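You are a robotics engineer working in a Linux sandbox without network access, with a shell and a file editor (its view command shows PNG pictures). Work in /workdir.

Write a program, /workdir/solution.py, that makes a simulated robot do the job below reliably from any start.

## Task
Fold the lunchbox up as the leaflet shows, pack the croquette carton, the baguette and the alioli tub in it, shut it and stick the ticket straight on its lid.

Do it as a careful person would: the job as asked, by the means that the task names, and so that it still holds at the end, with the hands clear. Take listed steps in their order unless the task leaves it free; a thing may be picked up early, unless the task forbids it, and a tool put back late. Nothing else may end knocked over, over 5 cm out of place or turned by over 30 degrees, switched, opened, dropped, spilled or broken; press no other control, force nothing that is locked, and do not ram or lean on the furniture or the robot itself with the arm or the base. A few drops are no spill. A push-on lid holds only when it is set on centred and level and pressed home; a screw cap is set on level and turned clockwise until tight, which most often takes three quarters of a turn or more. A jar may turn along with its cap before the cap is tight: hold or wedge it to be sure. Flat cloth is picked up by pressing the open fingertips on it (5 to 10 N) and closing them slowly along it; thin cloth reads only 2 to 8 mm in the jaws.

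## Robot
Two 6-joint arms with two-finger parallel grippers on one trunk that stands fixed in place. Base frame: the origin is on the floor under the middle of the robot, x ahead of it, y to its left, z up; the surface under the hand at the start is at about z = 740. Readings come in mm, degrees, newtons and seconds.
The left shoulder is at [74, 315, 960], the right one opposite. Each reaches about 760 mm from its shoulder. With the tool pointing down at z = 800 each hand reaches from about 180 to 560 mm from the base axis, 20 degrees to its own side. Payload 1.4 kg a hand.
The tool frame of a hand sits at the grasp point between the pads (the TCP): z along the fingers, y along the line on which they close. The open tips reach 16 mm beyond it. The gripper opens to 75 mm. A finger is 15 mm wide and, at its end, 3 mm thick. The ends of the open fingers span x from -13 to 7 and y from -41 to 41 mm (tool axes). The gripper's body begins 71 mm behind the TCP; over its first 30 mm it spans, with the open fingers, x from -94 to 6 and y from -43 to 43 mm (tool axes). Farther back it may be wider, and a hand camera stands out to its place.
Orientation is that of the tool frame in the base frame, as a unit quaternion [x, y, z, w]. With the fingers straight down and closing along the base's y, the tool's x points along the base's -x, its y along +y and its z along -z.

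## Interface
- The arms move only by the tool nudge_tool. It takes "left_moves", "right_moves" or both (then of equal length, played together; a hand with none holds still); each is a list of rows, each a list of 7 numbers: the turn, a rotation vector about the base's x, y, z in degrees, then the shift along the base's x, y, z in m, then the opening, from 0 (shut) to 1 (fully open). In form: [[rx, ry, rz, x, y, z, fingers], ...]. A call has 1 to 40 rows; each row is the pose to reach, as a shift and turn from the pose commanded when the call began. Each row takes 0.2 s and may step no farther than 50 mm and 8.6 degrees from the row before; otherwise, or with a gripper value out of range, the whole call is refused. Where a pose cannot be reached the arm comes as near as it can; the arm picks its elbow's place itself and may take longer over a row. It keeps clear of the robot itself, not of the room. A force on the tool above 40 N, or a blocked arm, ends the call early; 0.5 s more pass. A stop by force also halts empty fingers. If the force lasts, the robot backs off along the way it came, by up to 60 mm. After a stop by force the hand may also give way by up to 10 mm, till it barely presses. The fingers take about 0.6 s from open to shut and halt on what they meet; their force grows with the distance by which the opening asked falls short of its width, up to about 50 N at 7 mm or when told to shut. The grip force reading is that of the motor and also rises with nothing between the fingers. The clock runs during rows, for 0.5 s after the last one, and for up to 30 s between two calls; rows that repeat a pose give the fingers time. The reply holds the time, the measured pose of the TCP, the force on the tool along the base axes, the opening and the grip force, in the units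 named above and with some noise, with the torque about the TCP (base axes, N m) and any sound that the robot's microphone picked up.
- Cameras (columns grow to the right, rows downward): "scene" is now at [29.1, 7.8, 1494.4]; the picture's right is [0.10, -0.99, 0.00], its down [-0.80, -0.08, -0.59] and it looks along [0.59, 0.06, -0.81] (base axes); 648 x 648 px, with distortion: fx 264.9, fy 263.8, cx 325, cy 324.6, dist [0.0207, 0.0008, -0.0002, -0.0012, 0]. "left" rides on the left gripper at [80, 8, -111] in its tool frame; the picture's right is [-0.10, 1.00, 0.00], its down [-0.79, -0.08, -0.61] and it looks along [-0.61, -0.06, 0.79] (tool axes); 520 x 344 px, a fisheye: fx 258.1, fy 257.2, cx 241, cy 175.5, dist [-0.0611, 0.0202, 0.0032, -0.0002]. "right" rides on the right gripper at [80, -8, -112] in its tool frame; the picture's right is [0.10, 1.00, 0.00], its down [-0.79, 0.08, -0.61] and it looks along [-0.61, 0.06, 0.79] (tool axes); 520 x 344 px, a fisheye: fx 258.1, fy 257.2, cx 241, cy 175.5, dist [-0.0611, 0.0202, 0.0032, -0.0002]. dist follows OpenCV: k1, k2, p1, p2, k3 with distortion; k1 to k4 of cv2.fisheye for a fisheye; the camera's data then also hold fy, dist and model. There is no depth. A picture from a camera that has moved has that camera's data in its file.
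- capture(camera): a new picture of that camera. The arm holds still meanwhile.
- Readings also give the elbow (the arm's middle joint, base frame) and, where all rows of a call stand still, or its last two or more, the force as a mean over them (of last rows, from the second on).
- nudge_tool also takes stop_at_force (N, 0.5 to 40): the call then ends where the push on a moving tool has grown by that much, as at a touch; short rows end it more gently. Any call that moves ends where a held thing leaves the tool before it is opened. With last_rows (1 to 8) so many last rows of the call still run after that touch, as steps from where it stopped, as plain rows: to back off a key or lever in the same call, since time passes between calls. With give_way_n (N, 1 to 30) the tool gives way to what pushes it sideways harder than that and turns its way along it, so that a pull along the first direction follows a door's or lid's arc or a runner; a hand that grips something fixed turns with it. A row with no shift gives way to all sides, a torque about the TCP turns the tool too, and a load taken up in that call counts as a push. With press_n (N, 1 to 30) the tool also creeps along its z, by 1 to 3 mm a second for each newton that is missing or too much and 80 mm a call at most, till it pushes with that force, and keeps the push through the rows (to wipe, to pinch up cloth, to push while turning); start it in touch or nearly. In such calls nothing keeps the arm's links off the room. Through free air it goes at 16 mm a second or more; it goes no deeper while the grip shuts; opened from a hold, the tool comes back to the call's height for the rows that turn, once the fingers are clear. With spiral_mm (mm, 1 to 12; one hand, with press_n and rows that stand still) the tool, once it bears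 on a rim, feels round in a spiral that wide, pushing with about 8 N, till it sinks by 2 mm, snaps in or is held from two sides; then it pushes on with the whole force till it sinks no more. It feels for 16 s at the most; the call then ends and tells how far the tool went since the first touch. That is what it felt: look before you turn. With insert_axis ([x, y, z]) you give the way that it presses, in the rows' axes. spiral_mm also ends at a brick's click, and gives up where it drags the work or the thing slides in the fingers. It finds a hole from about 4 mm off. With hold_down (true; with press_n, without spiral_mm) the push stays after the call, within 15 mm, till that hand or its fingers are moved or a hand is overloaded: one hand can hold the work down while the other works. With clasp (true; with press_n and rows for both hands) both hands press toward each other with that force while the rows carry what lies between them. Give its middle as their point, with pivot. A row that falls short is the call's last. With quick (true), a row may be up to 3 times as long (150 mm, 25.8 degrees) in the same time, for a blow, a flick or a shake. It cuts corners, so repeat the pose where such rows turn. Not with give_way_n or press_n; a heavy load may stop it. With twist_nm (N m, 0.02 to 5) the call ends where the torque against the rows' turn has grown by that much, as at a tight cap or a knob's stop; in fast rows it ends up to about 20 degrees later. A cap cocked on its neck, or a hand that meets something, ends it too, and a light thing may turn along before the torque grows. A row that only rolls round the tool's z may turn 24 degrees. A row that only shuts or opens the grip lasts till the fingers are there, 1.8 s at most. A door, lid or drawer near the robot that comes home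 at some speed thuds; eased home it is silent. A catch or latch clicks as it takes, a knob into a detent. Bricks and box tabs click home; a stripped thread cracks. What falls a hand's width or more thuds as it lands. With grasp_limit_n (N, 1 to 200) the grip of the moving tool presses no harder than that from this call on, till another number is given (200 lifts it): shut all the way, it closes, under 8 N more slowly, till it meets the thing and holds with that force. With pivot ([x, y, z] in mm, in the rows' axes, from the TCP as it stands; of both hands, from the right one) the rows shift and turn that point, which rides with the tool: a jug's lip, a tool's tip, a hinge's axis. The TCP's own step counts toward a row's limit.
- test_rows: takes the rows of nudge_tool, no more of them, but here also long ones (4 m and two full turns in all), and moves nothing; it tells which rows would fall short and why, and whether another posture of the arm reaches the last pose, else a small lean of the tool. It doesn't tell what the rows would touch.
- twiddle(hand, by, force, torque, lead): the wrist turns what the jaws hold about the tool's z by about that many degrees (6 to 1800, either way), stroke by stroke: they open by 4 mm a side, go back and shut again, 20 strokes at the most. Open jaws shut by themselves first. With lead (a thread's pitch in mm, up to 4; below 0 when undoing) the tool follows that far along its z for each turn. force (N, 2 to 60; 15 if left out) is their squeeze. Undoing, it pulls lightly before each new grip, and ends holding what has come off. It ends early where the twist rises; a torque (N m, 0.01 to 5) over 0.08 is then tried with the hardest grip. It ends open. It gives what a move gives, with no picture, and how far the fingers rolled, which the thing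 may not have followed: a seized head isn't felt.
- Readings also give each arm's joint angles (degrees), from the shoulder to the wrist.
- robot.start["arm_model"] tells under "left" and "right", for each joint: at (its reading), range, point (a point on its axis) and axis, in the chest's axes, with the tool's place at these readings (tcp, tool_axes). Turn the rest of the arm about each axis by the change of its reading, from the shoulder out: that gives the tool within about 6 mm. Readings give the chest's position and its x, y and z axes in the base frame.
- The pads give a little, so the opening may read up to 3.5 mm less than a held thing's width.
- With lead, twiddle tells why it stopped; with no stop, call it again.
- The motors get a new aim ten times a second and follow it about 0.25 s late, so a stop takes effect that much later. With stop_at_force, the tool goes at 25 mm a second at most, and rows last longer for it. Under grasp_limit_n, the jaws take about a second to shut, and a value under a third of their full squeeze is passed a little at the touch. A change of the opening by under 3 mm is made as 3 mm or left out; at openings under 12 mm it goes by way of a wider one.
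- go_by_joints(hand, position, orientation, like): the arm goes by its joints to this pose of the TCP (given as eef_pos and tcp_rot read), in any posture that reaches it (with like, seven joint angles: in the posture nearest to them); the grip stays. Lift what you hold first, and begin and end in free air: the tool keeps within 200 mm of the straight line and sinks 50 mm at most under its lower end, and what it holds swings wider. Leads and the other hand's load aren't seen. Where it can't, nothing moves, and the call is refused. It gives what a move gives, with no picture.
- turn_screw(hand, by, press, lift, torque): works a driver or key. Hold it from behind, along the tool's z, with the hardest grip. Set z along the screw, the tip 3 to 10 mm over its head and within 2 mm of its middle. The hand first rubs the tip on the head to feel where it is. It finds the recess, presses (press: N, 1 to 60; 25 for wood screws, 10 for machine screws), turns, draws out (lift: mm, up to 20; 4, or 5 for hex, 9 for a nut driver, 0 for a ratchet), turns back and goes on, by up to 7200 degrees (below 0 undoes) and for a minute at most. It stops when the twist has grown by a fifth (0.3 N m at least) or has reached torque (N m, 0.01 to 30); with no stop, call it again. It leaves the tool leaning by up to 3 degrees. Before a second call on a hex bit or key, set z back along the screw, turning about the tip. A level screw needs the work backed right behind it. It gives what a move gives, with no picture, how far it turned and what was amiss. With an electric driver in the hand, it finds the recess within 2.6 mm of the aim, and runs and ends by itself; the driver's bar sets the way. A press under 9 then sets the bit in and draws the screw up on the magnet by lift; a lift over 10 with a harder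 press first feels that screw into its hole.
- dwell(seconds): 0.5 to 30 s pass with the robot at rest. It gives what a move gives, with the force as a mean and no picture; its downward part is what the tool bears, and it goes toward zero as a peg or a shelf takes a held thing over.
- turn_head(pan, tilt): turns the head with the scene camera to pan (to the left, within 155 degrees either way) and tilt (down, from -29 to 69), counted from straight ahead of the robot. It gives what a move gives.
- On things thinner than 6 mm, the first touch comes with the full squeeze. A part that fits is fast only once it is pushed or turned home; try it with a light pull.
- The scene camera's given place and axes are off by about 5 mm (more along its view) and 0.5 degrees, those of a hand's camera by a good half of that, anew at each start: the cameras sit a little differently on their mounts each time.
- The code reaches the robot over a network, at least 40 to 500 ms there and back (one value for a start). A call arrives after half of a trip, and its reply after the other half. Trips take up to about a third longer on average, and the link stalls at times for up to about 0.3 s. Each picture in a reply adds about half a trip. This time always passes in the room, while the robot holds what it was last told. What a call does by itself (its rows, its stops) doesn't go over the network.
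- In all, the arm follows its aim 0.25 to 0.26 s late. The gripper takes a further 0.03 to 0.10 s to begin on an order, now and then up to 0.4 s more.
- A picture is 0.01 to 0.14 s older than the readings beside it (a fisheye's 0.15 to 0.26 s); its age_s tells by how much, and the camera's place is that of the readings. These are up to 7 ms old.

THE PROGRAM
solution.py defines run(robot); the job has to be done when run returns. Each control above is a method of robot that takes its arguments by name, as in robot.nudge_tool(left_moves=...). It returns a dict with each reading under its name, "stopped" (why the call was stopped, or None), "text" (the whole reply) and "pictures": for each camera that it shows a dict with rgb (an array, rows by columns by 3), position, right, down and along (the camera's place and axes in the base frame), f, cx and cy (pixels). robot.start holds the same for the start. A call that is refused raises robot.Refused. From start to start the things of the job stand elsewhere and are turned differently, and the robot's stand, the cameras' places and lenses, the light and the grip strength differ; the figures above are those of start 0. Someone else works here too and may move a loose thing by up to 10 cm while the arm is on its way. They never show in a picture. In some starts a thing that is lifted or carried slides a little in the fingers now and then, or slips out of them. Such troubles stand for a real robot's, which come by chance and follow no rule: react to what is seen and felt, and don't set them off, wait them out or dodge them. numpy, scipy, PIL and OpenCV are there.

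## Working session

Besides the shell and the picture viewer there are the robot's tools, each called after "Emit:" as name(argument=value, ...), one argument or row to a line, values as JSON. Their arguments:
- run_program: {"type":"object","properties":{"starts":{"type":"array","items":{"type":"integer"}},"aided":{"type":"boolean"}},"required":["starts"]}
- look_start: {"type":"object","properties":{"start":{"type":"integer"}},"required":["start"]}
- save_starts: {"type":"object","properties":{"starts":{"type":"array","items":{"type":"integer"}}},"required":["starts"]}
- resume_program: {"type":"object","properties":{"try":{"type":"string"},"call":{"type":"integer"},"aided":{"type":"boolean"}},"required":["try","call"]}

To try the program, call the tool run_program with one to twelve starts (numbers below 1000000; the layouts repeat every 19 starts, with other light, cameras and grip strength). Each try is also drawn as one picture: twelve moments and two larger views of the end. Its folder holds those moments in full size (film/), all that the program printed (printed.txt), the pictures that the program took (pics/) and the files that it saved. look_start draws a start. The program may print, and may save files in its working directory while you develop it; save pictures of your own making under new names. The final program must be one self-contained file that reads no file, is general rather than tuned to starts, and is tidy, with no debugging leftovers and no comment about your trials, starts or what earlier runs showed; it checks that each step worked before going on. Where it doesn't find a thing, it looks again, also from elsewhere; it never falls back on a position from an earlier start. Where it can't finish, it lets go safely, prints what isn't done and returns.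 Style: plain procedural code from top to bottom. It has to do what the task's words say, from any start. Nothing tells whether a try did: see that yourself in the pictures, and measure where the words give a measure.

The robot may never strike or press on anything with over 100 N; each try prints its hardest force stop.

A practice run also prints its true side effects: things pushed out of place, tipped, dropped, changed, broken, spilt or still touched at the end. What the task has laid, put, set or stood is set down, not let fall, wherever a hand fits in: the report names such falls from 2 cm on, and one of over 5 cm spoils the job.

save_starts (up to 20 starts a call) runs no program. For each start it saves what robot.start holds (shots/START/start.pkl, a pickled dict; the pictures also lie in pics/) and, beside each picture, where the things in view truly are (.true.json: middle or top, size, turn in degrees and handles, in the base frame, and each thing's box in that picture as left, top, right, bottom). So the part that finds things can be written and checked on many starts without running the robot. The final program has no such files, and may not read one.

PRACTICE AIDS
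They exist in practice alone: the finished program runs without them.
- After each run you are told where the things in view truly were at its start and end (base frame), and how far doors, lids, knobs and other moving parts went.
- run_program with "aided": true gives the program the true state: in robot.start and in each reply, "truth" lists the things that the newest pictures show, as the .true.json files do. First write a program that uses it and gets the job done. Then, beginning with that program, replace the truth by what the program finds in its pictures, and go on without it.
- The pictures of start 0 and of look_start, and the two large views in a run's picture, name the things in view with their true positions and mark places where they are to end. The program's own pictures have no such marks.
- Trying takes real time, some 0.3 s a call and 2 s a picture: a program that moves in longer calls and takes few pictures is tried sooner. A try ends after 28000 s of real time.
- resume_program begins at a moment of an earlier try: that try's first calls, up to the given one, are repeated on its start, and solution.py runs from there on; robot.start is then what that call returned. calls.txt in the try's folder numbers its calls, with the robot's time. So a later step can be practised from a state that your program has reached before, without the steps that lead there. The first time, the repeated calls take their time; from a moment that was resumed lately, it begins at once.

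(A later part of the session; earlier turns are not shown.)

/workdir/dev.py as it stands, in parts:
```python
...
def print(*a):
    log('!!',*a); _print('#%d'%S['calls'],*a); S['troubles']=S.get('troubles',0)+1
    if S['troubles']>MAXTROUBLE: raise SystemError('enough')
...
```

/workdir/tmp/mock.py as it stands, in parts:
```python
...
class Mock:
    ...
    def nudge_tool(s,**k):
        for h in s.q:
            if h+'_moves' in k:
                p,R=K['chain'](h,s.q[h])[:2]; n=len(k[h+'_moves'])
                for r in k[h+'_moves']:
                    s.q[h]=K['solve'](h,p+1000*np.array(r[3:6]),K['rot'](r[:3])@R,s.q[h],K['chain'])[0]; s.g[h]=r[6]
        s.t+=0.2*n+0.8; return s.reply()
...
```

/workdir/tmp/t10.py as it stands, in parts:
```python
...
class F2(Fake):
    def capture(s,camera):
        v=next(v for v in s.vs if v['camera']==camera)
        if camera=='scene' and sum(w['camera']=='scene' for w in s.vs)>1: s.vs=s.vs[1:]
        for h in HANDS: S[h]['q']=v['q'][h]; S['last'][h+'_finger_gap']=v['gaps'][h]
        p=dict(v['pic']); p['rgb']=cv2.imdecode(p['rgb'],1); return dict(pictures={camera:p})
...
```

Emit:
run_program(
  starts=[39,43,44,53,55,38,58,62],
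  aided=true,
)

```text
start 39: the program ran to its end; ended at 1284 s after 952 calls; force stops 1, the hardest at 40 N; side effects: none; picture: runs/089_start39/film.png
truly, at the start (base frame, mm): lunchbox middle [303.0, 20.0, 741.0], turned -99.0 degrees; croquette carton middle [639.0, 238.0, 756.0], turned -94.0 degrees; lunchbox inside top [307.0, 20.0, 743.0], turned -99.0 degrees; baguette middle [487.0, 228.0, 755.0], turned -50.0 degrees; alioli tub middle [265.0, 286.0, 762.0], turned 88.0 degrees; ticket middle [371.0, -409.0, 815.0], turned -100.0 degrees; lunchbox left inner wall middle [334.0, 222.0, 741.0], turned to 0.0 degrees (shut 90.0, open 0.0); lunchbox left wall top middle [329.0, 188.0, 741.0], turned to 0.0 degrees (shut 90.0, open 0.0); lunchbox right outer wall middle [282.0, -113.0, 741.0], turned to 0.0 degrees (shut 90.0, open 0.0); lunchbox left outer wall middle [323.0, 154.0, 741.0], turned to 0.0 degrees (shut 90.0, open 0.0); lunchbox right wall top middle [277.0, -147.0, 741.0], turned to 0.0 degrees (shut 90.0, open 0.0); lunchbox right back ear middle [374.0, -119.0, 741.0], turned to 0.0 degrees (shut 90.0, open 0.0); lunchbox right inner wall middle [272.0, -181.0, 741.0], turned to 0.0 degrees (shut 90.0, open 0.0); lunchbox left back ear middle [413.0, 132.0, 741.0], turned to 0.0 degrees (shut 90.0, open 0.0); lunchbox left front ear middle [232.0, 160.0, 741.0], turned to -0.0 degrees (shut 90.0, open 0.0); lunchbox right front ear middle [193.0, -91.0, 741.0], turned to -0.0 degrees (shut 90.0, open 0.0)
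truly, at the end (base frame, mm): ticket middle [394.0, -24.0, 804.0], turned -88.0 degrees; label feeder middle [414.0, -417.0, 777.0], turned -100.0 degrees; lunchbox right wall top middle [394.0, -104.0, 804.0], turned to 90.9 degrees (shut 90.0, open 0.0); lunchbox left wall top middle [393.0, 96.0, 805.0], turned to 90.2 degrees (shut 90.0, open 0.0); lunchbox right outer wall middle [394.0, -107.0, 773.0], turned to 89.6 degrees (shut 90.0, open 0.0); lunchbox right inner wall middle [394.0, -100.0, 773.0], turned to 88.4 degrees (shut 90.0, open 0.0); lunchbox right lid wing middle [394.0, -96.0, 779.0], turned to 89.1 degrees (shut 90.0, open 0.0); lunchbox left outer wall middle [393.0, 100.0, 773.0], turned to 89.6 degrees (shut 90.0, open 0.0); lunchbox left inner wall middle [393.0, 93.0, 773.0], turned to 89.2 degrees (shut 90.0, open 0.0); lunchbox left lid wing middle [394.0, 89.0, 779.0], turned to 89.1 degrees (shut 90.0, open 0.0)
truly, parts that move: lunchbox left inner wall turns from 90 (shut) to 0 (open) degrees: 0 at the start, 0 to 110.9 on the way, 89.2 at the end; lunchbox left wall top turns from 90 (shut) to 0 (open) degrees: 0 at the start, 0 to 99.4 on the way, 90.2 at the end; lunchbox right outer wall turns from 90 (shut) to 0 (open) degrees: 0 at the start, 0 to 90.4 on the way, 89.6 at the end; lunchbox left outer wall turns from 90 (shut) to 0 (open) degrees: 0 at the start, 0 to 90.4 on the way, 89.6 at the end; lunchbox right wall top turns from 90 (shut) to 0 (open) degrees: 0 at the start, 0 to 99.8 on the way, 90.9 at the end; lunchbox right back ear turns from 90 (shut) to 0 (open) degrees: 0 at the start, 0 to 172 on the way, 89.5 at the end; lunchbox right inner wall turns from 90 (shut) to 0 (open) degrees: 0 at the start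, 0 to 110.3 on the way, 88.4 at the end; lunchbox left back ear turns from 90 (shut) to 0 (open) degrees: 0 at the start, 0 to 172 on the way, 89.6 at the end
#563 pack the baguette: the baguette slipped out of the fingers

start 43: the program ran to its end; ended at 1341 s after 979 calls; force stops 2, the hardest at 46 N; side effects: none; picture: runs/089_start43/film.png
truly, at the start (base frame, mm): lunchbox middle [352.0, 15.0, 741.0], turned -94.0 degrees; croquette carton middle [649.0, 224.0, 756.0], turned -86.0 degrees; lunchbox inside top [356.0, 14.0, 743.0], turned -94.0 degrees; baguette middle [661.0, 353.0, 755.0], turned 151.0 degrees; alioli tub middle [465.0, 390.0, 762.0], turned 42.0 degrees; ticket middle [598.0, -298.0, 815.0], turned -98.0 degrees; lunchbox right outer wall middle [343.0, -120.0, 741.0], turned to 0.0 degrees (shut 90.0, open 0.0); lunchbox right wall top middle [341.0, -155.0, 741.0], turned to 0.0 degrees (shut 90.0, open 0.0); lunchbox right front ear middle [252.0, -107.0, 741.0], turned to -0.0 degrees (shut 90.0, open 0.0); lunchbox right inner wall middle [339.0, -189.0, 741.0], turned to 0.0 degrees (shut 90.0, open 0.0); lunchbox right back ear middle [435.0, -119.0, 741.0], turned to 0.0 degrees (shut 90.0, open 0.0); lunchbox front wall middle [260.0, 21.0, 741.0], turned to 0.0 degrees (shut 90.0, open 0.0); lunchbox left inner wall middle [365.0, 218.0, 741.0], turned to 0.0 degrees (shut 90.0, open 0.0); lunchbox back wall middle [445.0, 8.0, 741.0], turned to -0.0 degrees (shut 90.0, open 0.0); lunchbox left wall top middle [363.0, 184.0, 741.0], turned to 0.0 degrees (shut 90.0, open 0.0); lunchbox left front ear middle [269.0, 148.0, 741.0], turned to -0.0 degrees (shut 90.0, open 0.0)
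truly, at the end (base frame, mm): ticket middle [419.0, -26.0, 804.0], turned -88.0 degrees; lunchbox left wall top middle [407.0, 94.0, 804.0], turned to 94.0 degrees (shut 90.0, open 0.0); lunchbox right wall top middle [414.0, -106.0, 804.0], turned to 92.9 degrees (shut 90.0, open 0.0); lunchbox left outer wall middle [407.0, 97.0, 773.0], turned to 89.6 degrees (shut 90.0, open 0.0); lunchbox right outer wall middle [414.0, -110.0, 773.0], turned to 89.6 degrees (shut 90.0, open 0.0); lunchbox left inner wall middle [408.0, 90.0, 773.0], turned to 85.4 degrees (shut 90.0, open 0.0); lunchbox left lid wing middle [408.0, 86.0, 779.0], turned to 89.9 degrees (shut 90.0, open 0.0); lunchbox right inner wall middle [414.0, -102.0, 773.0], turned to 86.4 degrees (shut 90.0, open 0.0); lunchbox right lid wing middle [414.0, -98.0, 779.0], turned to 89.0 degrees (shut 90.0, open 0.0)
truly, parts that move: lunchbox right outer wall turns from 90 (shut) to 0 (open) degrees: 0 at the start, 0 to 90.4 on the way, 89.6 at the end; lunchbox right wall top turns from 90 (shut) to 0 (open) degrees: 0 at the start, -0.1 to 99.1 on the way, 92.9 at the end; lunchbox right front ear turns from 90 (shut) to 0 (open) degrees: -0 at the start, -0 to 170.3 on the way, 89.5 at the end; lunchbox right inner wall turns from 90 (shut) to 0 (open) degrees: 0 at the start, -0.1 to 106.4 on the way, 86.4 at the end; lunchbox right back ear turns from 90 (shut) to 0 (open) degrees: 0 at the start, 0 to 172 on the way, 89.7 at the end; lunchbox front wall turns from 90 (shut) to 0 (open) degrees: 0 at the start, 0 to 129.5 on the way, 89.2 at the end; lunchbox left inner wall turns from 90 (shut) to 0 (open) degrees: 0 at the start, 0 to 96.5 on the way, 85.4 at the end; lunchbox back wall turns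 from 90 (shut) to 0 (open) degrees: -0 at the start, -0 to 91.2 on the way, 91.2 at the end
#342 close the right side: the lunchbox is not where and as it should be
#627 pack the croquette carton: the croquette carton has moved
#892 shut the lid: it did not take

start 44: the program ran to its end; ended at 2194 s after 1302 calls; force stops 0; side effects: none; picture: runs/089_start44/film.png
truly, at the start (base frame, mm): lunchbox middle [313.0, -139.0, 741.0], turned -78.0 degrees; croquette carton middle [693.0, 183.0, 756.0], turned -104.0 degrees; lunchbox inside top [317.0, -138.0, 743.0], turned -78.0 degrees; baguette middle [461.0, 197.0, 755.0], turned -85.0 degrees; alioli tub middle [425.0, 331.0, 762.0], turned 35.0 degrees; ticket middle [395.0, -450.0, 815.0], turned -113.0 degrees; lunchbox front wall middle [222.0, -158.0, 741.0], turned to 0.0 degrees (shut 90.0, open 0.0); lunchbox back wall middle [404.0, -120.0, 741.0], turned to -0.0 degrees (shut 90.0, open 0.0); lunchbox right outer wall middle [341.0, -271.0, 741.0], turned to 0.0 degrees (shut 90.0, open 0.0); lunchbox left outer wall middle [286.0, -7.0, 741.0], turned to 0.0 degrees (shut 90.0, open 0.0); lunchbox right front ear middle [249.0, -282.0, 741.0], turned to -0.0 degrees (shut 90.0, open 0.0); lunchbox left front ear middle [198.0, -33.0, 741.0], turned to -0.0 degrees (shut 90.0, open 0.0); lunchbox left inner wall middle [272.0, 61.0, 741.0], turned to 0.0 degrees (shut 90.0, open 0.0); lunchbox right back ear middle [429.0, -245.0, 741.0], turned to 0.0 degrees (shut 90.0, open 0.0); lunchbox left back ear middle [377.0, 4.0, 741.0], turned to 0.0 degrees (shut 90.0, open 0.0); lunchbox right wall top middle [348.0, -305.0, 741.0], turned to 0.0 degrees (shut 90.0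, open 0.0)
truly, at the end (base frame, mm): ticket middle [416.0, -19.0, 805.0], turned -88.0 degrees; label feeder middle [435.0, -467.0, 777.0], turned -113.0 degrees; lunchbox right wall top middle [413.0, -100.0, 804.0], turned to 93.2 degrees (shut 90.0, open 0.0); lunchbox left wall top middle [411.0, 101.0, 804.0], turned to 93.6 degrees (shut 90.0, open 0.0); lunchbox right outer wall middle [413.0, -103.0, 773.0], turned to 89.6 degrees (shut 90.0, open 0.0); lunchbox left outer wall middle [411.0, 104.0, 773.0], turned to 89.6 degrees (shut 90.0, open 0.0); lunchbox right inner wall middle [413.0, -96.0, 773.0], turned to 86.2 degrees (shut 90.0, open 0.0); lunchbox right lid wing middle [413.0, -92.0, 779.0], turned to 89.0 degrees (shut 90.0, open 0.0); lunchbox left inner wall middle [411.0, 97.0, 773.0], turned to 85.8 degrees (shut 90.0, open 0.0); lunchbox left lid wing middle [411.0, 93.0, 779.0], turned to 89.0 degrees (shut 90.0, open 0.0)
truly, parts that move: lunchbox front wall turns from 90 (shut) to 0 (open) degrees: 0 at the start, 0 to 125.5 on the way, 89.2 at the end; lunchbox back wall turns from 90 (shut) to 0 (open) degrees: -0 at the start, -0 to 91.2 on the way, 91.2 at the end; lunchbox right outer wall turns from 90 (shut) to 0 (open) degrees: 0 at the start, 0 to 90.4 on the way, 89.6 at the end; lunchbox left outer wall turns from 90 (shut) to 0 (open) degrees: 0 at the start, 0 to 90.4 on the way, 89.6 at the end; lunchbox right front ear turns from 90 (shut) to 0 (open) degrees: -0 at the start, -0 to 172 on the way, 89.5 at the end; lunchbox left front ear turns from 90 (shut) to 0 (open) degrees: -0 at the start, -0 to 172 on the way, 89.5 at the end; lunchbox left inner wall turns from 90 (shut) to 0 (open) degrees: 0 at the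 start, -0.1 to 109.7 on the way, 85.8 at the end; lunchbox right back ear turns from 90 (shut) to 0 (open) degrees: 0 at the start, 0 to 172 on the way, 89.6 at the end
#339 crease the front wall: it did not take
#496 crease the front wall: a hand fell short of its place
#1019 pack the alioli tub: the alioli tub slipped out of the fingers

start 53: the program ran to its end; ended at 1555 s after 1039 calls; force stops 1, the hardest at 40 N; side effects: none; picture: runs/089_start53/film.png
truly, at the start (base frame, mm): lunchbox middle [376.0, -50.0, 741.0], turned -106.0 degrees; croquette carton middle [646.0, 148.0, 756.0], turned -68.0 degrees; lunchbox inside top [380.0, -52.0, 743.0], turned -106.0 degrees; baguette middle [417.0, 315.0, 755.0], turned 68.0 degrees; alioli tub middle [589.0, 343.0, 762.0], turned 121.0 degrees; ticket middle [568.0, -440.0, 815.0], turned -108.0 degrees; lunchbox left front ear middle [324.0, 98.0, 741.0], turned to -0.0 degrees (shut 90.0, open 0.0); lunchbox right front ear middle [252.0, -147.0, 741.0], turned to -0.0 degrees (shut 90.0, open 0.0); lunchbox front wall middle [287.0, -24.0, 741.0], turned to 0.0 degrees (shut 90.0, open 0.0); lunchbox left wall top middle [424.0, 112.0, 741.0], turned to 0.0 degrees (shut 90.0, open 0.0); lunchbox left outer wall middle [414.0, 79.0, 741.0], turned to 0.0 degrees (shut 90.0, open 0.0); lunchbox left inner wall middle [434.0, 145.0, 741.0], turned to 0.0 degrees (shut 90.0, open 0.0); lunchbox right outer wall middle [338.0, -180.0, 741.0], turned to 0.0 degrees (shut 90.0, open 0.0); lunchbox right wall top middle [328.0, -213.0, 741.0], turned to 0.0 degrees (shut 90.0, open 0.0); lunchbox right inner wall middle [318.0, -246.0, 741.0], turned to 0.0 degrees (shut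 90.0, open 0.0); lunchbox left back ear middle [500.0, 46.0, 741.0], turned to 0.0 degrees (shut 90.0, open 0.0)
truly, at the end (base frame, mm): ticket middle [410.0, -32.0, 804.0], turned -89.0 degrees; lunchbox right wall top middle [409.0, -110.0, 804.0], turned to 93.1 degrees (shut 90.0, open 0.0); lunchbox left wall top middle [401.0, 90.0, 804.0], turned to 93.6 degrees (shut 90.0, open 0.0); lunchbox right outer wall middle [409.0, -114.0, 773.0], turned to 89.6 degrees (shut 90.0, open 0.0); lunchbox left outer wall middle [401.0, 93.0, 773.0], turned to 89.6 degrees (shut 90.0, open 0.0); label feeder middle [609.0, -453.0, 777.0], turned -108.0 degrees; lunchbox right inner wall middle [409.0, -107.0, 773.0], turned to 86.3 degrees (shut 90.0, open 0.0); lunchbox right lid wing middle [409.0, -103.0, 779.0], turned to 89.0 degrees (shut 90.0, open 0.0); lunchbox left inner wall middle [402.0, 86.0, 773.0], turned to 85.7 degrees (shut 90.0, open 0.0); lunchbox left lid wing middle [402.0, 82.0, 779.0], turned to 89.0 degrees (shut 90.0, open 0.0)
truly, parts that move: lunchbox left front ear turns from 90 (shut) to 0 (open) degrees: -0 at the start, -0 to 172 on the way, 89.5 at the end; lunchbox right front ear turns from 90 (shut) to 0 (open) degrees: -0 at the start, -0 to 172 on the way, 89.5 at the end; lunchbox front wall turns from 90 (shut) to 0 (open) degrees: 0 at the start, 0 to 122.2 on the way, 89.2 at the end; lunchbox left wall top turns from 90 (shut) to 0 (open) degrees: 0 at the start, 0 to 99.4 on the way, 93.6 at the end; lunchbox left outer wall turns from 90 (shut) to 0 (open) degrees: 0 at the start, 0 to 90.4 on the way, 89.6 at the end; lunchbox left inner wall turns from 90 (shut) to 0 (open) degrees: 0 at the start, 0 to 105.3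 on the way, 85.7 at the end; lunchbox right outer wall turns from 90 (shut) to 0 (open) degrees: 0 at the start, 0 to 90.4 on the way, 89.6 at the end; lunchbox right wall top turns from 90 (shut) to 0 (open) degrees: 0 at the start, 0 to 98.7 on the way, 93.1 at the end
#346 fold the right front ear: it did not take
#432 crease the right side: the lunchbox has moved
#509 close the right side: the lunchbox is not where and as it should be

start 55: the program ran to its end; ended at 1428 s after 1001 calls; force stops 0; side effects: none; picture: runs/089_start55/film.png
truly, at the start (base frame, mm): lunchbox middle [341.0, 74.0, 741.0], turned -118.0 degrees; croquette carton middle [577.0, 290.0, 756.0], turned 157.0 degrees; lunchbox inside top [344.0, 72.0, 743.0], turned -118.0 degrees; baguette middle [318.0, 436.0, 755.0], turned 63.0 degrees; alioli tub middle [279.0, 295.0, 762.0], turned 89.0 degrees; ticket middle [442.0, -407.0, 815.0], turned -53.0 degrees; lunchbox right outer wall middle [277.0, -45.0, 741.0], turned to 0.0 degrees (shut 90.0, open 0.0); lunchbox right wall top middle [260.0, -75.0, 741.0], turned to 0.0 degrees (shut 90.0, open 0.0); lunchbox right front ear middle [200.0, 5.0, 741.0], turned to -0.0 degrees (shut 90.0, open 0.0); lunchbox right inner wall middle [244.0, -106.0, 741.0], turned to 0.0 degrees (shut 90.0, open 0.0); lunchbox right back ear middle [361.0, -81.0, 741.0], turned to 0.0 degrees (shut 90.0, open 0.0); lunchbox left front ear middle [320.0, 230.0, 741.0], turned to -0.0 degrees (shut 90.0, open 0.0); lunchbox front wall middle [259.0, 118.0, 741.0], turned to 0.0 degrees (shut 90.0, open 0.0); lunchbox back wall middle [423.0, 30.0, 741.0], turned to -0.0 degrees (shut 90.0, open 0.0); lunchbox left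 outer wall middle [404.0, 193.0, 741.0], turned to 0.0 degrees (shut 90.0, open 0.0); lunchbox left wall top middle [421.0, 224.0, 741.0], turned to 0.0 degrees (shut 90.0, open 0.0)
truly, at the end (base frame, mm): ticket middle [418.0, -20.0, 804.0], turned -86.0 degrees; label feeder middle [476.0, -381.0, 777.0], turned -52.0 degrees; lunchbox left wall top middle [406.0, 103.0, 804.0], turned to 90.6 degrees (shut 90.0, open 0.0); lunchbox right wall top middle [415.0, -97.0, 804.0], turned to 92.7 degrees (shut 90.0, open 0.0); lunchbox left outer wall middle [406.0, 107.0, 773.0], turned to 89.6 degrees (shut 90.0, open 0.0); lunchbox left inner wall middle [406.0, 100.0, 773.0], turned to 88.7 degrees (shut 90.0, open 0.0); lunchbox left lid wing middle [407.0, 96.0, 779.0], turned to 89.0 degrees (shut 90.0, open 0.0); lunchbox right outer wall middle [415.0, -100.0, 773.0], turned to 89.6 degrees (shut 90.0, open 0.0); lunchbox right inner wall middle [415.0, -93.0, 773.0], turned to 86.6 degrees (shut 90.0, open 0.0); lunchbox right lid wing middle [415.0, -89.0, 779.0], turned to 89.0 degrees (shut 90.0, open 0.0)
truly, parts that move: lunchbox right outer wall turns from 90 (shut) to 0 (open) degrees: 0 at the start, -0.4 to 90.4 on the way, 89.6 at the end; lunchbox right wall top turns from 90 (shut) to 0 (open) degrees: 0 at the start, 0 to 99.5 on the way, 92.7 at the end; lunchbox right front ear turns from 90 (shut) to 0 (open) degrees: -0 at the start, -0 to 172 on the way, 89.5 at the end; lunchbox right inner wall turns from 90 (shut) to 0 (open) degrees: 0 at the start, 0 to 109.9 on the way, 86.6 at the end; lunchbox right back ear turns from 90 (shut) to 0 (open) degrees: 0 at the start, 0 to 172 on the way, 89.8 at the end; lunchbox left front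 ear turns from 90 (shut) to 0 (open) degrees: -0 at the start, -0 to 172 on the way, 89.5 at the end; lunchbox front wall turns from 90 (shut) to 0 (open) degrees: 0 at the start, 0 to 127.3 on the way, 89.2 at the end; lunchbox back wall turns from 90 (shut) to 0 (open) degrees: -0 at the start, -0 to 91.2 on the way, 91.2 at the end
#357 fold the right front ear: it did not take
#476 close the right side: the lunchbox is not where and as it should be

start 38: the program ran to its end; ended at 1321 s after 960 calls; force stops 0; side effects: none; picture: runs/089_start38/film.png
truly, at the start (base frame, mm): lunchbox middle [313.0, 19.0, 741.0], turned -72.0 degrees; croquette carton middle [469.0, 294.0, 756.0], turned 56.0 degrees; lunchbox inside top [317.0, 20.0, 743.0], turned -72.0 degrees; baguette middle [677.0, 387.0, 755.0], turned -51.0 degrees; alioli tub middle [497.0, 415.0, 762.0], turned 90.0 degrees; ticket middle [498.0, -266.0, 815.0], turned -70.0 degrees; lunchbox front wall middle [225.0, -10.0, 741.0], turned to 0.0 degrees (shut 90.0, open 0.0); lunchbox right front ear middle [266.0, -131.0, 741.0], turned to -0.0 degrees (shut 90.0, open 0.0); lunchbox right outer wall middle [356.0, -109.0, 741.0], turned to 0.0 degrees (shut 90.0, open 0.0); lunchbox right wall top middle [367.0, -142.0, 741.0], turned to 0.0 degrees (shut 90.0, open 0.0); lunchbox back wall middle [401.0, 48.0, 741.0], turned to -0.0 degrees (shut 90.0, open 0.0); lunchbox right back ear middle [440.0, -73.0, 741.0], turned to 0.0 degrees (shut 90.0, open 0.0); lunchbox left front ear middle [186.0, 111.0, 741.0], turned to -0.0 degrees (shut 90.0, open 0.0); lunchbox right inner wall middle [378.0, -175.0, 741.0], turned to 0.0 degrees (shut 90.0, open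 0.0); lunchbox left outer wall middle [270.0, 147.0, 741.0], turned to 0.0 degrees (shut 90.0, open 0.0); lunchbox left wall top middle [259.0, 180.0, 741.0], turned to 0.0 degrees (shut 90.0, open 0.0)
truly, at the end (base frame, mm): ticket middle [397.0, -14.0, 805.0], turned -88.0 degrees; lunchbox left wall top middle [394.0, 106.0, 804.0], turned to 90.5 degrees (shut 90.0, open 0.0); label feeder middle [539.0, -251.0, 777.0], turned -70.0 degrees; lunchbox right wall top middle [399.0, -95.0, 805.0], turned to 90.1 degrees (shut 90.0, open 0.0); lunchbox left outer wall middle [394.0, 109.0, 773.0], turned to 89.6 degrees (shut 90.0, open 0.0); lunchbox right outer wall middle [399.0, -98.0, 773.0], turned to 89.6 degrees (shut 90.0, open 0.0); lunchbox left inner wall middle [395.0, 102.0, 773.0], turned to 88.9 degrees (shut 90.0, open 0.0); lunchbox left lid wing middle [395.0, 98.0, 779.0], turned to 89.0 degrees (shut 90.0, open 0.0); lunchbox right inner wall middle [398.0, -91.0, 773.0], turned to 89.3 degrees (shut 90.0, open 0.0)
truly, parts that move: lunchbox front wall turns from 90 (shut) to 0 (open) degrees: 0 at the start, 0 to 130.7 on the way, 89.2 at the end; lunchbox right front ear turns from 90 (shut) to 0 (open) degrees: -0 at the start, -0 to 172 on the way, 89.5 at the end; lunchbox right outer wall turns from 90 (shut) to 0 (open) degrees: 0 at the start, 0 to 90.4 on the way, 89.6 at the end; lunchbox right wall top turns from 90 (shut) to 0 (open) degrees: 0 at the start, 0 to 99.5 on the way, 90.1 at the end; lunchbox back wall turns from 90 (shut) to 0 (open) degrees: -0 at the start, -0 to 91.2 on the way, 91.2 at the end; lunchbox right back ear turns from 90 (shut) to 0 (open) degrees: 0 at the start, 0 to 172 on the way, 89.5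 at the end; lunchbox left front ear turns from 90 (shut) to 0 (open) degrees: -0 at the start, -0 to 172 on the way, 89.5 at the end; lunchbox right inner wall turns from 90 (shut) to 0 (open) degrees: 0 at the start, 0 to 102.2 on the way, 89.3 at the end
#380 close the right side: the lunchbox is not where and as it should be

start 58: the program ran to its end; ended at 1846 s after 989 calls; force stops 0; side effects: none; picture: runs/089_start58/film.png
truly, at the start (base frame, mm): lunchbox middle [303.0, 20.0, 741.0], turned -99.0 degrees; croquette carton middle [639.0, 238.0, 756.0], turned -94.0 degrees; lunchbox inside top [307.0, 20.0, 743.0], turned -99.0 degrees; baguette middle [487.0, 228.0, 755.0], turned -50.0 degrees; alioli tub middle [265.0, 286.0, 762.0], turned 88.0 degrees; ticket middle [371.0, -409.0, 815.0], turned -100.0 degrees; lunchbox left inner wall middle [334.0, 222.0, 741.0], turned to 0.0 degrees (shut 90.0, open 0.0); lunchbox left wall top middle [329.0, 188.0, 741.0], turned to 0.0 degrees (shut 90.0, open 0.0); lunchbox left outer wall middle [323.0, 154.0, 741.0], turned to 0.0 degrees (shut 90.0, open 0.0); lunchbox left front ear middle [232.0, 160.0, 741.0], turned to -0.0 degrees (shut 90.0, open 0.0); lunchbox left back ear middle [413.0, 132.0, 741.0], turned to 0.0 degrees (shut 90.0, open 0.0); lunchbox right outer wall middle [282.0, -113.0, 741.0], turned to 0.0 degrees (shut 90.0, open 0.0); lunchbox right front ear middle [193.0, -91.0, 741.0], turned to -0.0 degrees (shut 90.0, open 0.0); lunchbox right wall top middle [277.0, -147.0, 741.0], turned to 0.0 degrees (shut 90.0, open 0.0); lunchbox right inner wall middle [272.0, -181.0, 741.0], turned to 0.0 degrees (shut 90.0, open 0.0); lunchbox right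 back ear middle [374.0, -119.0, 741.0], turned to 0.0 degrees (shut 90.0, open 0.0)
truly, at the end (base frame, mm): ticket middle [404.0, -9.0, 804.0], turned -80.0 degrees; label feeder middle [414.0, -417.0, 777.0], turned -100.0 degrees; lunchbox left wall top middle [392.0, 113.0, 804.0], turned to 93.9 degrees (shut 90.0, open 0.0); lunchbox right wall top middle [406.0, -87.0, 804.0], turned to 93.5 degrees (shut 90.0, open 0.0); lunchbox left outer wall middle [392.0, 116.0, 773.0], turned to 89.6 degrees (shut 90.0, open 0.0); lunchbox left inner wall middle [393.0, 109.0, 773.0], turned to 85.4 degrees (shut 90.0, open 0.0); lunchbox left lid wing middle [393.0, 105.0, 779.0], turned to 89.0 degrees (shut 90.0, open 0.0); lunchbox right outer wall middle [406.0, -90.0, 773.0], turned to 89.6 degrees (shut 90.0, open 0.0); lunchbox right inner wall middle [406.0, -83.0, 773.0], turned to 85.9 degrees (shut 90.0, open 0.0); lunchbox right lid wing middle [406.0, -79.0, 779.0], turned to 89.0 degrees (shut 90.0, open 0.0)
truly, parts that move: lunchbox left inner wall turns from 90 (shut) to 0 (open) degrees: 0 at the start, 0 to 99 on the way, 85.4 at the end; lunchbox left wall top turns from 90 (shut) to 0 (open) degrees: 0 at the start, 0 to 99.7 on the way, 93.9 at the end; lunchbox left outer wall turns from 90 (shut) to 0 (open) degrees: 0 at the start, 0 to 90.4 on the way, 89.6 at the end; lunchbox left front ear turns from 90 (shut) to 0 (open) degrees: -0 at the start, -0 to 172 on the way, 89.5 at the end; lunchbox left back ear turns from 90 (shut) to 0 (open) degrees: 0 at the start, 0 to 172 on the way, 89.6 at the end; lunchbox right outer wall turns from 90 (shut) to 0 (open) degrees: 0 at the start, 0 to 90.4 on the way, 89.6 at the end; lunchbox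 right front ear turns from 90 (shut) to 0 (open) degrees: -0 at the start, -0 to 172 on the way, 89.5 at the end; lunchbox right wall top turns from 90 (shut) to 0 (open) degrees: 0 at the start, 0 to 99.2 on the way, 93.5 at the end
#325 fold the right front ear: it did not take
#603 pack the baguette: the baguette slipped out of the fingers

start 62: the program ran to its end; ended at 1318 s after 966 calls; force stops 0; side effects: order roll was dropped, not set down; baguette was let fall 7 cm into its place; picture: runs/089_start62/film.png
truly, at the start (base frame, mm): lunchbox middle [352.0, 15.0, 741.0], turned -94.0 degrees; croquette carton middle [649.0, 224.0, 756.0], turned -86.0 degrees; lunchbox inside top [356.0, 14.0, 743.0], turned -94.0 degrees; baguette middle [661.0, 353.0, 755.0], turned 151.0 degrees; alioli tub middle [465.0, 390.0, 762.0], turned 42.0 degrees; ticket middle [598.0, -298.0, 815.0], turned -98.0 degrees; lunchbox right front ear middle [252.0, -107.0, 741.0], turned to -0.0 degrees (shut 90.0, open 0.0); lunchbox left inner wall middle [365.0, 218.0, 741.0], turned to 0.0 degrees (shut 90.0, open 0.0); lunchbox front wall middle [260.0, 21.0, 741.0], turned to 0.0 degrees (shut 90.0, open 0.0); lunchbox right outer wall middle [343.0, -120.0, 741.0], turned to 0.0 degrees (shut 90.0, open 0.0); lunchbox left wall top middle [363.0, 184.0, 741.0], turned to 0.0 degrees (shut 90.0, open 0.0); lunchbox right wall top middle [341.0, -155.0, 741.0], turned to 0.0 degrees (shut 90.0, open 0.0); lunchbox left outer wall middle [361.0, 149.0, 741.0], turned to 0.0 degrees (shut 90.0, open 0.0); lunchbox right inner wall middle [339.0, -189.0, 741.0], turned to 0.0 degrees (shut 90.0, open 0.0); lunchbox left front ear middle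 [269.0, 148.0, 741.0], turned to -0.0 degrees (shut 90.0, open 0.0); lunchbox right back ear middle [435.0, -119.0, 741.0], turned to 0.0 degrees (shut 90.0, open 0.0)
truly, at the end (base frame, mm): ticket middle [412.0, -16.0, 804.0], turned -87.0 degrees; lunchbox left wall top middle [402.0, 104.0, 804.0], turned to 93.6 degrees (shut 90.0, open 0.0); lunchbox right wall top middle [409.0, -96.0, 804.0], turned to 93.0 degrees (shut 90.0, open 0.0); lunchbox left outer wall middle [401.0, 108.0, 773.0], turned to 89.6 degrees (shut 90.0, open 0.0); lunchbox right outer wall middle [410.0, -99.0, 773.0], turned to 89.6 degrees (shut 90.0, open 0.0); lunchbox left inner wall middle [402.0, 101.0, 773.0], turned to 85.8 degrees (shut 90.0, open 0.0); lunchbox left lid wing middle [402.0, 97.0, 779.0], turned to 89.0 degrees (shut 90.0, open 0.0); lunchbox right inner wall middle [409.0, -92.0, 773.0], turned to 86.3 degrees (shut 90.0, open 0.0); lunchbox right lid wing middle [409.0, -88.0, 779.0], turned to 89.0 degrees (shut 90.0, open 0.0)
truly, parts that move: lunchbox right front ear turns from 90 (shut) to 0 (open) degrees: -0 at the start, -0 to 172 on the way, 89.5 at the end; lunchbox left inner wall turns from 90 (shut) to 0 (open) degrees: 0 at the start, 0 to 110.1 on the way, 85.8 at the end; lunchbox front wall turns from 90 (shut) to 0 (open) degrees: 0 at the start, 0 to 125.4 on the way, 89.2 at the end; lunchbox right outer wall turns from 90 (shut) to 0 (open) degrees: 0 at the start, 0 to 90.4 on the way, 89.6 at the end; lunchbox left wall top turns from 90 (shut) to 0 (open) degrees: 0 at the start, 0 to 99 on the way, 93.6 at the end; lunchbox right wall top turns from 90 (shut) to 0 (open) degrees: 0 at the start, 0 to 99.5 on the way, 93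 at the end; lunchbox left outer wall turns from 90 (shut) to 0 (open) degrees: 0 at the start, 0 to 90.4 on the way, 89.6 at the end; lunchbox right inner wall turns from 90 (shut) to 0 (open) degrees: 0 at the start, 0 to 109.7 on the way, 86.3 at the end
#355 close the right side: the lunchbox is not where and as it should be
#631 pack the croquette carton: the croquette carton has moved
```

```bash
cd /workdir && for s in 39 43 44 53 55 38 58 62; do cp runs/089_start$s/data.pkl data/r/089_$s.pkl; done; du -sh data/r; df -h . | tail -1; python3 tmp/lg.py '089_start62' 14 40; python3 tmp/lg.py '089_start39' 14 30;  python3 tmp/lg.py '089_start58' 14 14
```

```text
3.1G	data/r
/dev/vda        252G   12G   70G  15% /
## 089_start62
===== 14 pack the baguette #520
match #521 s bag 0.27 [427,-28,82]
things e37 #523 s1.33 s1.09 s1.08 bag[664,350,-27] err[-1,-1,2] z15 t0 cro[653,220,-86] err[-1,-2,0] z16 t0 ali[469,385,0] err[0,-3,0] z22 t0
spot e38 #526 l1.61 bag[667,349,-29] err[2,-2,0] z15 t0
spot e39 #529 l1.50 bag[666,350,-29] err[1,-1,0] z15 t0
spot e40 #534 l1.47 bag[665,350,-30] err[0,-1,-2] z15 t0
spot e41 #541 l1.46 bag[665,350,-30] err[0,-1,-1] z15 t0
gripped #549 l [271,347,11]e[0,0,0] r0F[4,1,0] g 37.0 | LI86 LT94 RT93
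lifted #550 l [257,356,63]e[-2,2,-3] r1F[7,1,-1] g 37.0 |
above #552 l [-12,503,67]e[0,1,0] r0F[2,2,-2] g 37.0 | [-1,0,0] RI86
down #556 l [-10,504,14]e[2,2,2] r1F[-1,0,0] g 37.0 | [-1,0,0]
left #558 l [-47,511,136]e[8,8,6] r3F[0,-1,0] g 42.9 | [-1,0,0]
things e42 #560 s1.58 s1.09 s1.09 bag[383,500,3] err[1,-2,1] z15 t0 cro[653,220,-86] err[-1,-2,0] z16 t0 ali[469,385,0] err[0,-3,0] z22 t0
spot e43 #563 l1.72 bag[385,502,2] err[3,0,0] z15 t0
spot e44 #566 l1.71 bag[385,502,1] err[3,0,-1] z15 t0
spot e45 #570 l1.68 bag[386,502,1] err[4,0,-1] z15 t0
spot e46 #574 l1.62 bag[387,502,1] err[5,0,-1] z15 t0
gripped #578 l [-9,505,10]e[0,1,0] r0F[1,0,0] g 37.0 | [-1,0,0]
lifted #579 l [-12,506,65]e[3,2,0] r1F[0,-1,-2] g 37.0 | [-1,0,0]
look e47 #585 [401,-2,0] q0.91 | ERR [0,0,0]
>> #587 stopped in row 2 (left hand): the held thing left the tool; the commanded pose is now the measured one
above #593 l [33,-18,80]e[1,-1,0] r0F[-3,3,1] g 0.0 |
down #597 l [38,-24,25]e[6,-6,11] r2F[-1,1,2] g 0.0 |
left #599 l [19,-8,139]e[8,-5,9] r2F[1,0,0] g 6.3 | LI.
look e48 #604 [402,-2,0] q0.94 | ERR [0,0,0] LI87
match #605 s bag 1.35 [420,-11,97]
## 089_start39
===== 14 pack the baguette #532
match #533 s bag 0.21 [428,-22,84]
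things e44 #535 s1.59 s1.07 s1.09 bag[344,499,2] err[1,-1,2] z15 t0 cro[641,238,87] err[-2,-2,1] z16 t0 ali[497,440,0] err[-1,-2,0] z22 t0
spot e45 #538 l1.73 bag[347,499,0] err[4,-1,0] z15 t0
spot e46 #541 l1.71 bag[348,498,0] err[5,-2,0] z15 t0
spot e47 #545 l1.68 bag[348,498,0] err[5,-2,0] z15 t0
spot e48 #550 l1.64 bag[349,499,0] err[6,-1,0] z15 t0
gripped #557 l [-46,503,11]e[0,1,1] r0F[-1,-1,0] g 37.2 | [-1,1,0]
lifted #558 l [-48,505,66]e[2,3,1] r1F[-1,-1,-2] g 37.2 | [-1,1,0]
>> #560 stopped in row 7 (left hand): the held thing left the tool; the commanded pose is now the measured one
!! pack the baguette: the baguette slipped out of the fingers
guess #577 0.114042856 0.924822695035461 | [0,1,0]
survey e49 #577 [403,-3,1] q0.92 | ERR [0,-1,0] LI87 LT93 RI87 RT93
match #578 s bag 0.25 [431,-9,93]
things e50 #580 s1.53 s1.07 s1.09 bag[349,397,-10] err[3,3,-1] z11 t143 cro[641,238,87] err[-2,-2,1] z16 t0 ali[497,440,0] err[-1,-2,0] z22 t0
spot e51 #583 l1.73 bag[352,395,-10] err[6,1,0] z11 t143
spot e52 #586 l1.72 bag[352,395,-10] err[6,1,-1] z11 t143
spot e53 #589 l1.69 bag[352,395,-11] err[6,1,-1] z11 t143
spot e54 #593 l1.67 bag[354,394,-10] err[8,0,-1] z11 t143
gripped #601 l [-44,398,10]e[-1,0,0] r0F[-1,0,0] g 34.8 | [-1,1,0]
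lifted #602 l [-44,401,65]e[5,2,0] r1F[0,-1,-2] g 34.8 | [-1,1,0]
look e55 #608 [403,-2,1] moved [0,1,0] q0.91 | ERR [1,0,0]
above #614 l [31,-16,79]e[-1,2,-2] r0F[1,-1,1] g 34.6 |
down #618 l [33,-19,16]e[1,-1,2] r1F[0,0,0] g 34.6 | [-1,0,0]
left #620 l [18,-9,139]e[8,-7,9] r2F[0,0,-1] g 40.8 |
look e56 #625 [403,-2,1] q0.94 | ERR [1,0,0]
match #626 s bag 1.23 [436,-16,89]
## 089_start58
===== 14 pack the baguette #573
match #574 s bag 0.32 [429,-24,86]
things e48 #576 s1.61 s1.10 s1.09 bag[349,498,2] err[-1,-3,2] z15 t0 cro[642,225,86] err[-1,-1,0] z16 t0 ali[498,436,0] err[-1,-4,0] z22 t0
spot e49 #579 l1.72 bag[352,500,1] err[2,-1,0] z15 t0
spot e50 #582 l1.71 bag[352,500,1] err[2,-1,0] z15 t0
spot e51 #585 l1.68 bag[352,500,0] err[2,-1,0] z15 t0
spot e52 #591 l1.64 bag[354,500,1] err[4,-1,0] z15 t0
gripped #597 l [-39,503,9]e[-1,0,0] r0F[-1,0,-1] g 38.2 | LI85 LT94 RI86 RT94
>> #598 stopped in row 5 (left hand): the held thing left the tool; the commanded pose is now the measured one
lifted #600 l [-41,506,68]e[3,3,3] r1F[-1,-1,-1] g 0.0 |
!! pack the baguette: the baguette slipped out of the fingers
guess #617 0.11292948 0.9096045197740112 |
survey e53 #617 [402,-2,1] q0.91 | ERR [0,0,0]
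match #618 s bag 0.28 [429,-13,95]
```

```bash
cd /workdir && sed -n '584,594p' runs/089_start62/calls.txt | cut -c1-260; cat > solution.py <<'E'
import numpy as np
def run(robot):
    def show():
        for c in ('scene','left'):
            r=robot.capture(camera=c)
            print([(t['name'],t['centre'],t['yaw'],t['tilt']) for t in r['truth'] if t['name'] in('baguette','lunchbox')], [(t['name'],t['now']) for t in r['truth'] if t['name'] in('lunchbox lid','lunchbox tuck flap')])
    show()
    for k in range(3):
        r=robot.nudge_tool(left_moves=[[0,0,0,0,0,-0.011,0]]); print(r['left_eef_pos'],r['left_finger_gap'],r['stopped']); show()
E
```

```text
584 837.5 s capture
585 837.7 s capture
586 841.8 s nudge_tool
587 843.4 s nudge_tool
588 845.0 s dwell
589 845.8 s nudge_tool
590 846.5 s nudge_tool
591 847.3 s nudge_tool
592 848.1 s nudge_tool
593 848.9 s nudge_tool
594 850.2 s nudge_tool
```

Emit:
resume_program(
  try="089_start62",
  call=586,
  aided=true,
)

```text
start 62: the program ran to its end; ended at 845 s after 11 calls; force stops 0; side effects: order roll was dropped, not set down; baguette was let fall 9 cm into its place; picture: runs/090_start62/film.png
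truly, at the start (base frame, mm): lunchbox middle [352.0, 15.0, 741.0], turned -94.0 degrees; croquette carton middle [649.0, 224.0, 756.0], turned -86.0 degrees; lunchbox inside top [356.0, 14.0, 743.0], turned -94.0 degrees; baguette middle [661.0, 353.0, 755.0], turned 151.0 degrees; alioli tub middle [465.0, 390.0, 762.0], turned 42.0 degrees; ticket middle [598.0, -298.0, 815.0], turned -98.0 degrees; lunchbox right front ear middle [252.0, -107.0, 741.0], turned to -0.0 degrees (shut 90.0, open 0.0); lunchbox left inner wall middle [365.0, 218.0, 741.0], turned to 0.0 degrees (shut 90.0, open 0.0); lunchbox front wall middle [260.0, 21.0, 741.0], turned to 0.0 degrees (shut 90.0, open 0.0); lunchbox right outer wall middle [343.0, -120.0, 741.0], turned to 0.0 degrees (shut 90.0, open 0.0); lunchbox left wall top middle [363.0, 184.0, 741.0], turned to 0.0 degrees (shut 90.0, open 0.0); lunchbox right wall top middle [341.0, -155.0, 741.0], turned to 0.0 degrees (shut 90.0, open 0.0); lunchbox left outer wall middle [361.0, 149.0, 741.0], turned to 0.0 degrees (shut 90.0, open 0.0); lunchbox right inner wall middle [339.0, -189.0, 741.0], turned to 0.0 degrees (shut 90.0, open 0.0); lunchbox left front ear middle [269.0, 148.0, 741.0], turned to -0.0 degrees (shut 90.0, open 0.0); lunchbox right back ear middle [435.0, -119.0, 741.0], turned to 0.0 degrees (shut 90.0, open 0.0)
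truly, at the end (base frame, mm): lunchbox middle [397.0, 0.0, 741.0], turned -89.0 degrees; croquette carton middle [649.0, 224.0, 756.0], turned -86.0 degrees; lunchbox inside top [401.0, 0.0, 743.0], turned -89.0 degrees; baguette middle [416.0, -16.0, 758.0], turned 98.0 degrees; alioli tub middle [465.0, 390.0, 762.0], turned 42.0 degrees; ticket middle [598.0, -298.0, 815.0], turned -98.0 degrees; lunchbox lid middle [459.0, 1.0, 864.0], turned to 0.0 degrees (shut 90.0, open 0.0); lunchbox back wall middle [458.0, 1.0, 773.0], turned to 89.3 degrees (shut 90.0, open 0.0); lunchbox right wall top middle [398.0, -100.0, 804.0], turned to 93.1 degrees (shut 90.0, open 0.0); lunchbox tuck flap middle [461.0, 1.0, 952.0], turned to -0.1 degrees (shut 90.0, open 0.0); lunchbox right lid wing middle [461.0, -115.0, 865.0], turned to 0.0 degrees (shut 90.0, open 0.0); lunchbox right inner wall middle [398.0, -96.0, 773.0], turned to 86.2 degrees (shut 90.0, open 0.0); lunchbox right back ear middle [432.0, -100.0, 772.0], turned to 89.5 degrees (shut 90.0, open 0.0); lunchbox front wall middle [335.0, -1.0, 773.0], turned to 89.7 degrees (shut 90.0, open 0.0); lunchbox right outer wall middle [398.0, -103.0, 773.0], turned to 89.6 degrees (shut 90.0, open 0.0); lunchbox left wall top middle [395.0, 100.0, 804.0], turned to 93.7 degrees (shut 90.0, open 0.0)
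truly, parts that move: lunchbox right front ear turns from 90 (shut) to 0 (open) degrees: -0 at the start, -0 to 172 on the way, 89.5 at the end; lunchbox left inner wall turns from 90 (shut) to 0 (open) degrees: 0 at the start, 0 to 110.1 on the way, 85.7 at the end; lunchbox front wall turns from 90 (shut) to 0 (open) degrees: 0 at the start, 0 to 125.4 on the way, 89.7 at the end; lunchbox right outer wall turns from 90 (shut) to 0 (open) degrees: 0 at the start, 0 to 90.4 on the way, 89.6 at the end; lunchbox left wall top turns from 90 (shut) to 0 (open) degrees: 0 at the start, 0 to 99 on the way, 93.7 at the end; lunchbox right wall top turns from 90 (shut) to 0 (open) degrees: 0 at the start, 0 to 99.5 on the way, 93.1 at the end; lunchbox left outer wall turns from 90 (shut) to 0 (open) degrees: 0 at the start, 0 to 90.4 on the way, 89.6 at the end; lunchbox right inner wall turns from 90 (shut) to 0 (open) degrees: 0 at the start, 0 to 109.7 on the way, 86.2 at the end
[('lunchbox', [396.0, 0.0, 741.0], -89.0, 0), ('baguette', [426.0, -15.0, 855.0], 91.0, 17)] [('lunchbox lid', 0.0), ('lunchbox tuck flap', -0.1)]
[('lunchbox', [396.0, 0.0, 741.0], -89.0, 0), ('baguette', [425.0, -13.0, 855.0], 92.0, 17)] [('lunchbox lid', 0.0), ('lunchbox tuck flap', -0.1)]
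[424.0, -19.0, 858.5] 30.0 stopped in row 1 (left hand): the held thing left the tool; the commanded pose is now the measured one
[('lunchbox', [397.0, 0.0, 741.0], -89.0, 0), ('baguette', [416.0, -16.0, 758.0], 98.0, 0)] [('lunchbox lid', 0.0), ('lunchbox tuck flap', -0.1)]
[('lunchbox', [397.0, 0.0, 741.0], -89.0, 0), ('baguette', [416.0, -16.0, 758.0], 98.0, 0)] [('lunchbox lid', 0.0), ('lunchbox tuck flap', -0.1)]
[425.1, -19.8, 859.3] 18.2 stopped in row 1 (left hand): the held thing left the tool; the commanded pose is now the measured one
[('lunchbox', [397.0, 0.0, 741.0], -89.0, 0), ('baguette', [416.0, -16.0, 758.0], 98.0, 0)] [('lunchbox lid', 0.0), ('lunchbox tuck flap', -0.1)]
[('lunchbox', [397.0, 0.0, 741.0], -89.0, 0), ('baguette', [416.0, -16.0, 758.0], 98.0, 0)] [('lunchbox lid', 0.0), ('lunchbox tuck flap', -0.1)]
[425.3, -19.8, 856.5] 0.7 None
[('lunchbox', [397.0, 0.0, 741.0], -89.0, 0), ('baguette', [416.0, -16.0, 758.0], 98.0, 0)] [('lunchbox lid', 0.0), ('lunchbox tuck flap', -0.1)]
[('lunchbox', [397.0, 0.0, 741.0], -89.0, 0), ('baguette', [416.0, -16.0, 758.0], 98.0, 0)] [('lunchbox lid', 0.0), ('lunchbox tuck flap', -0.1)]
```

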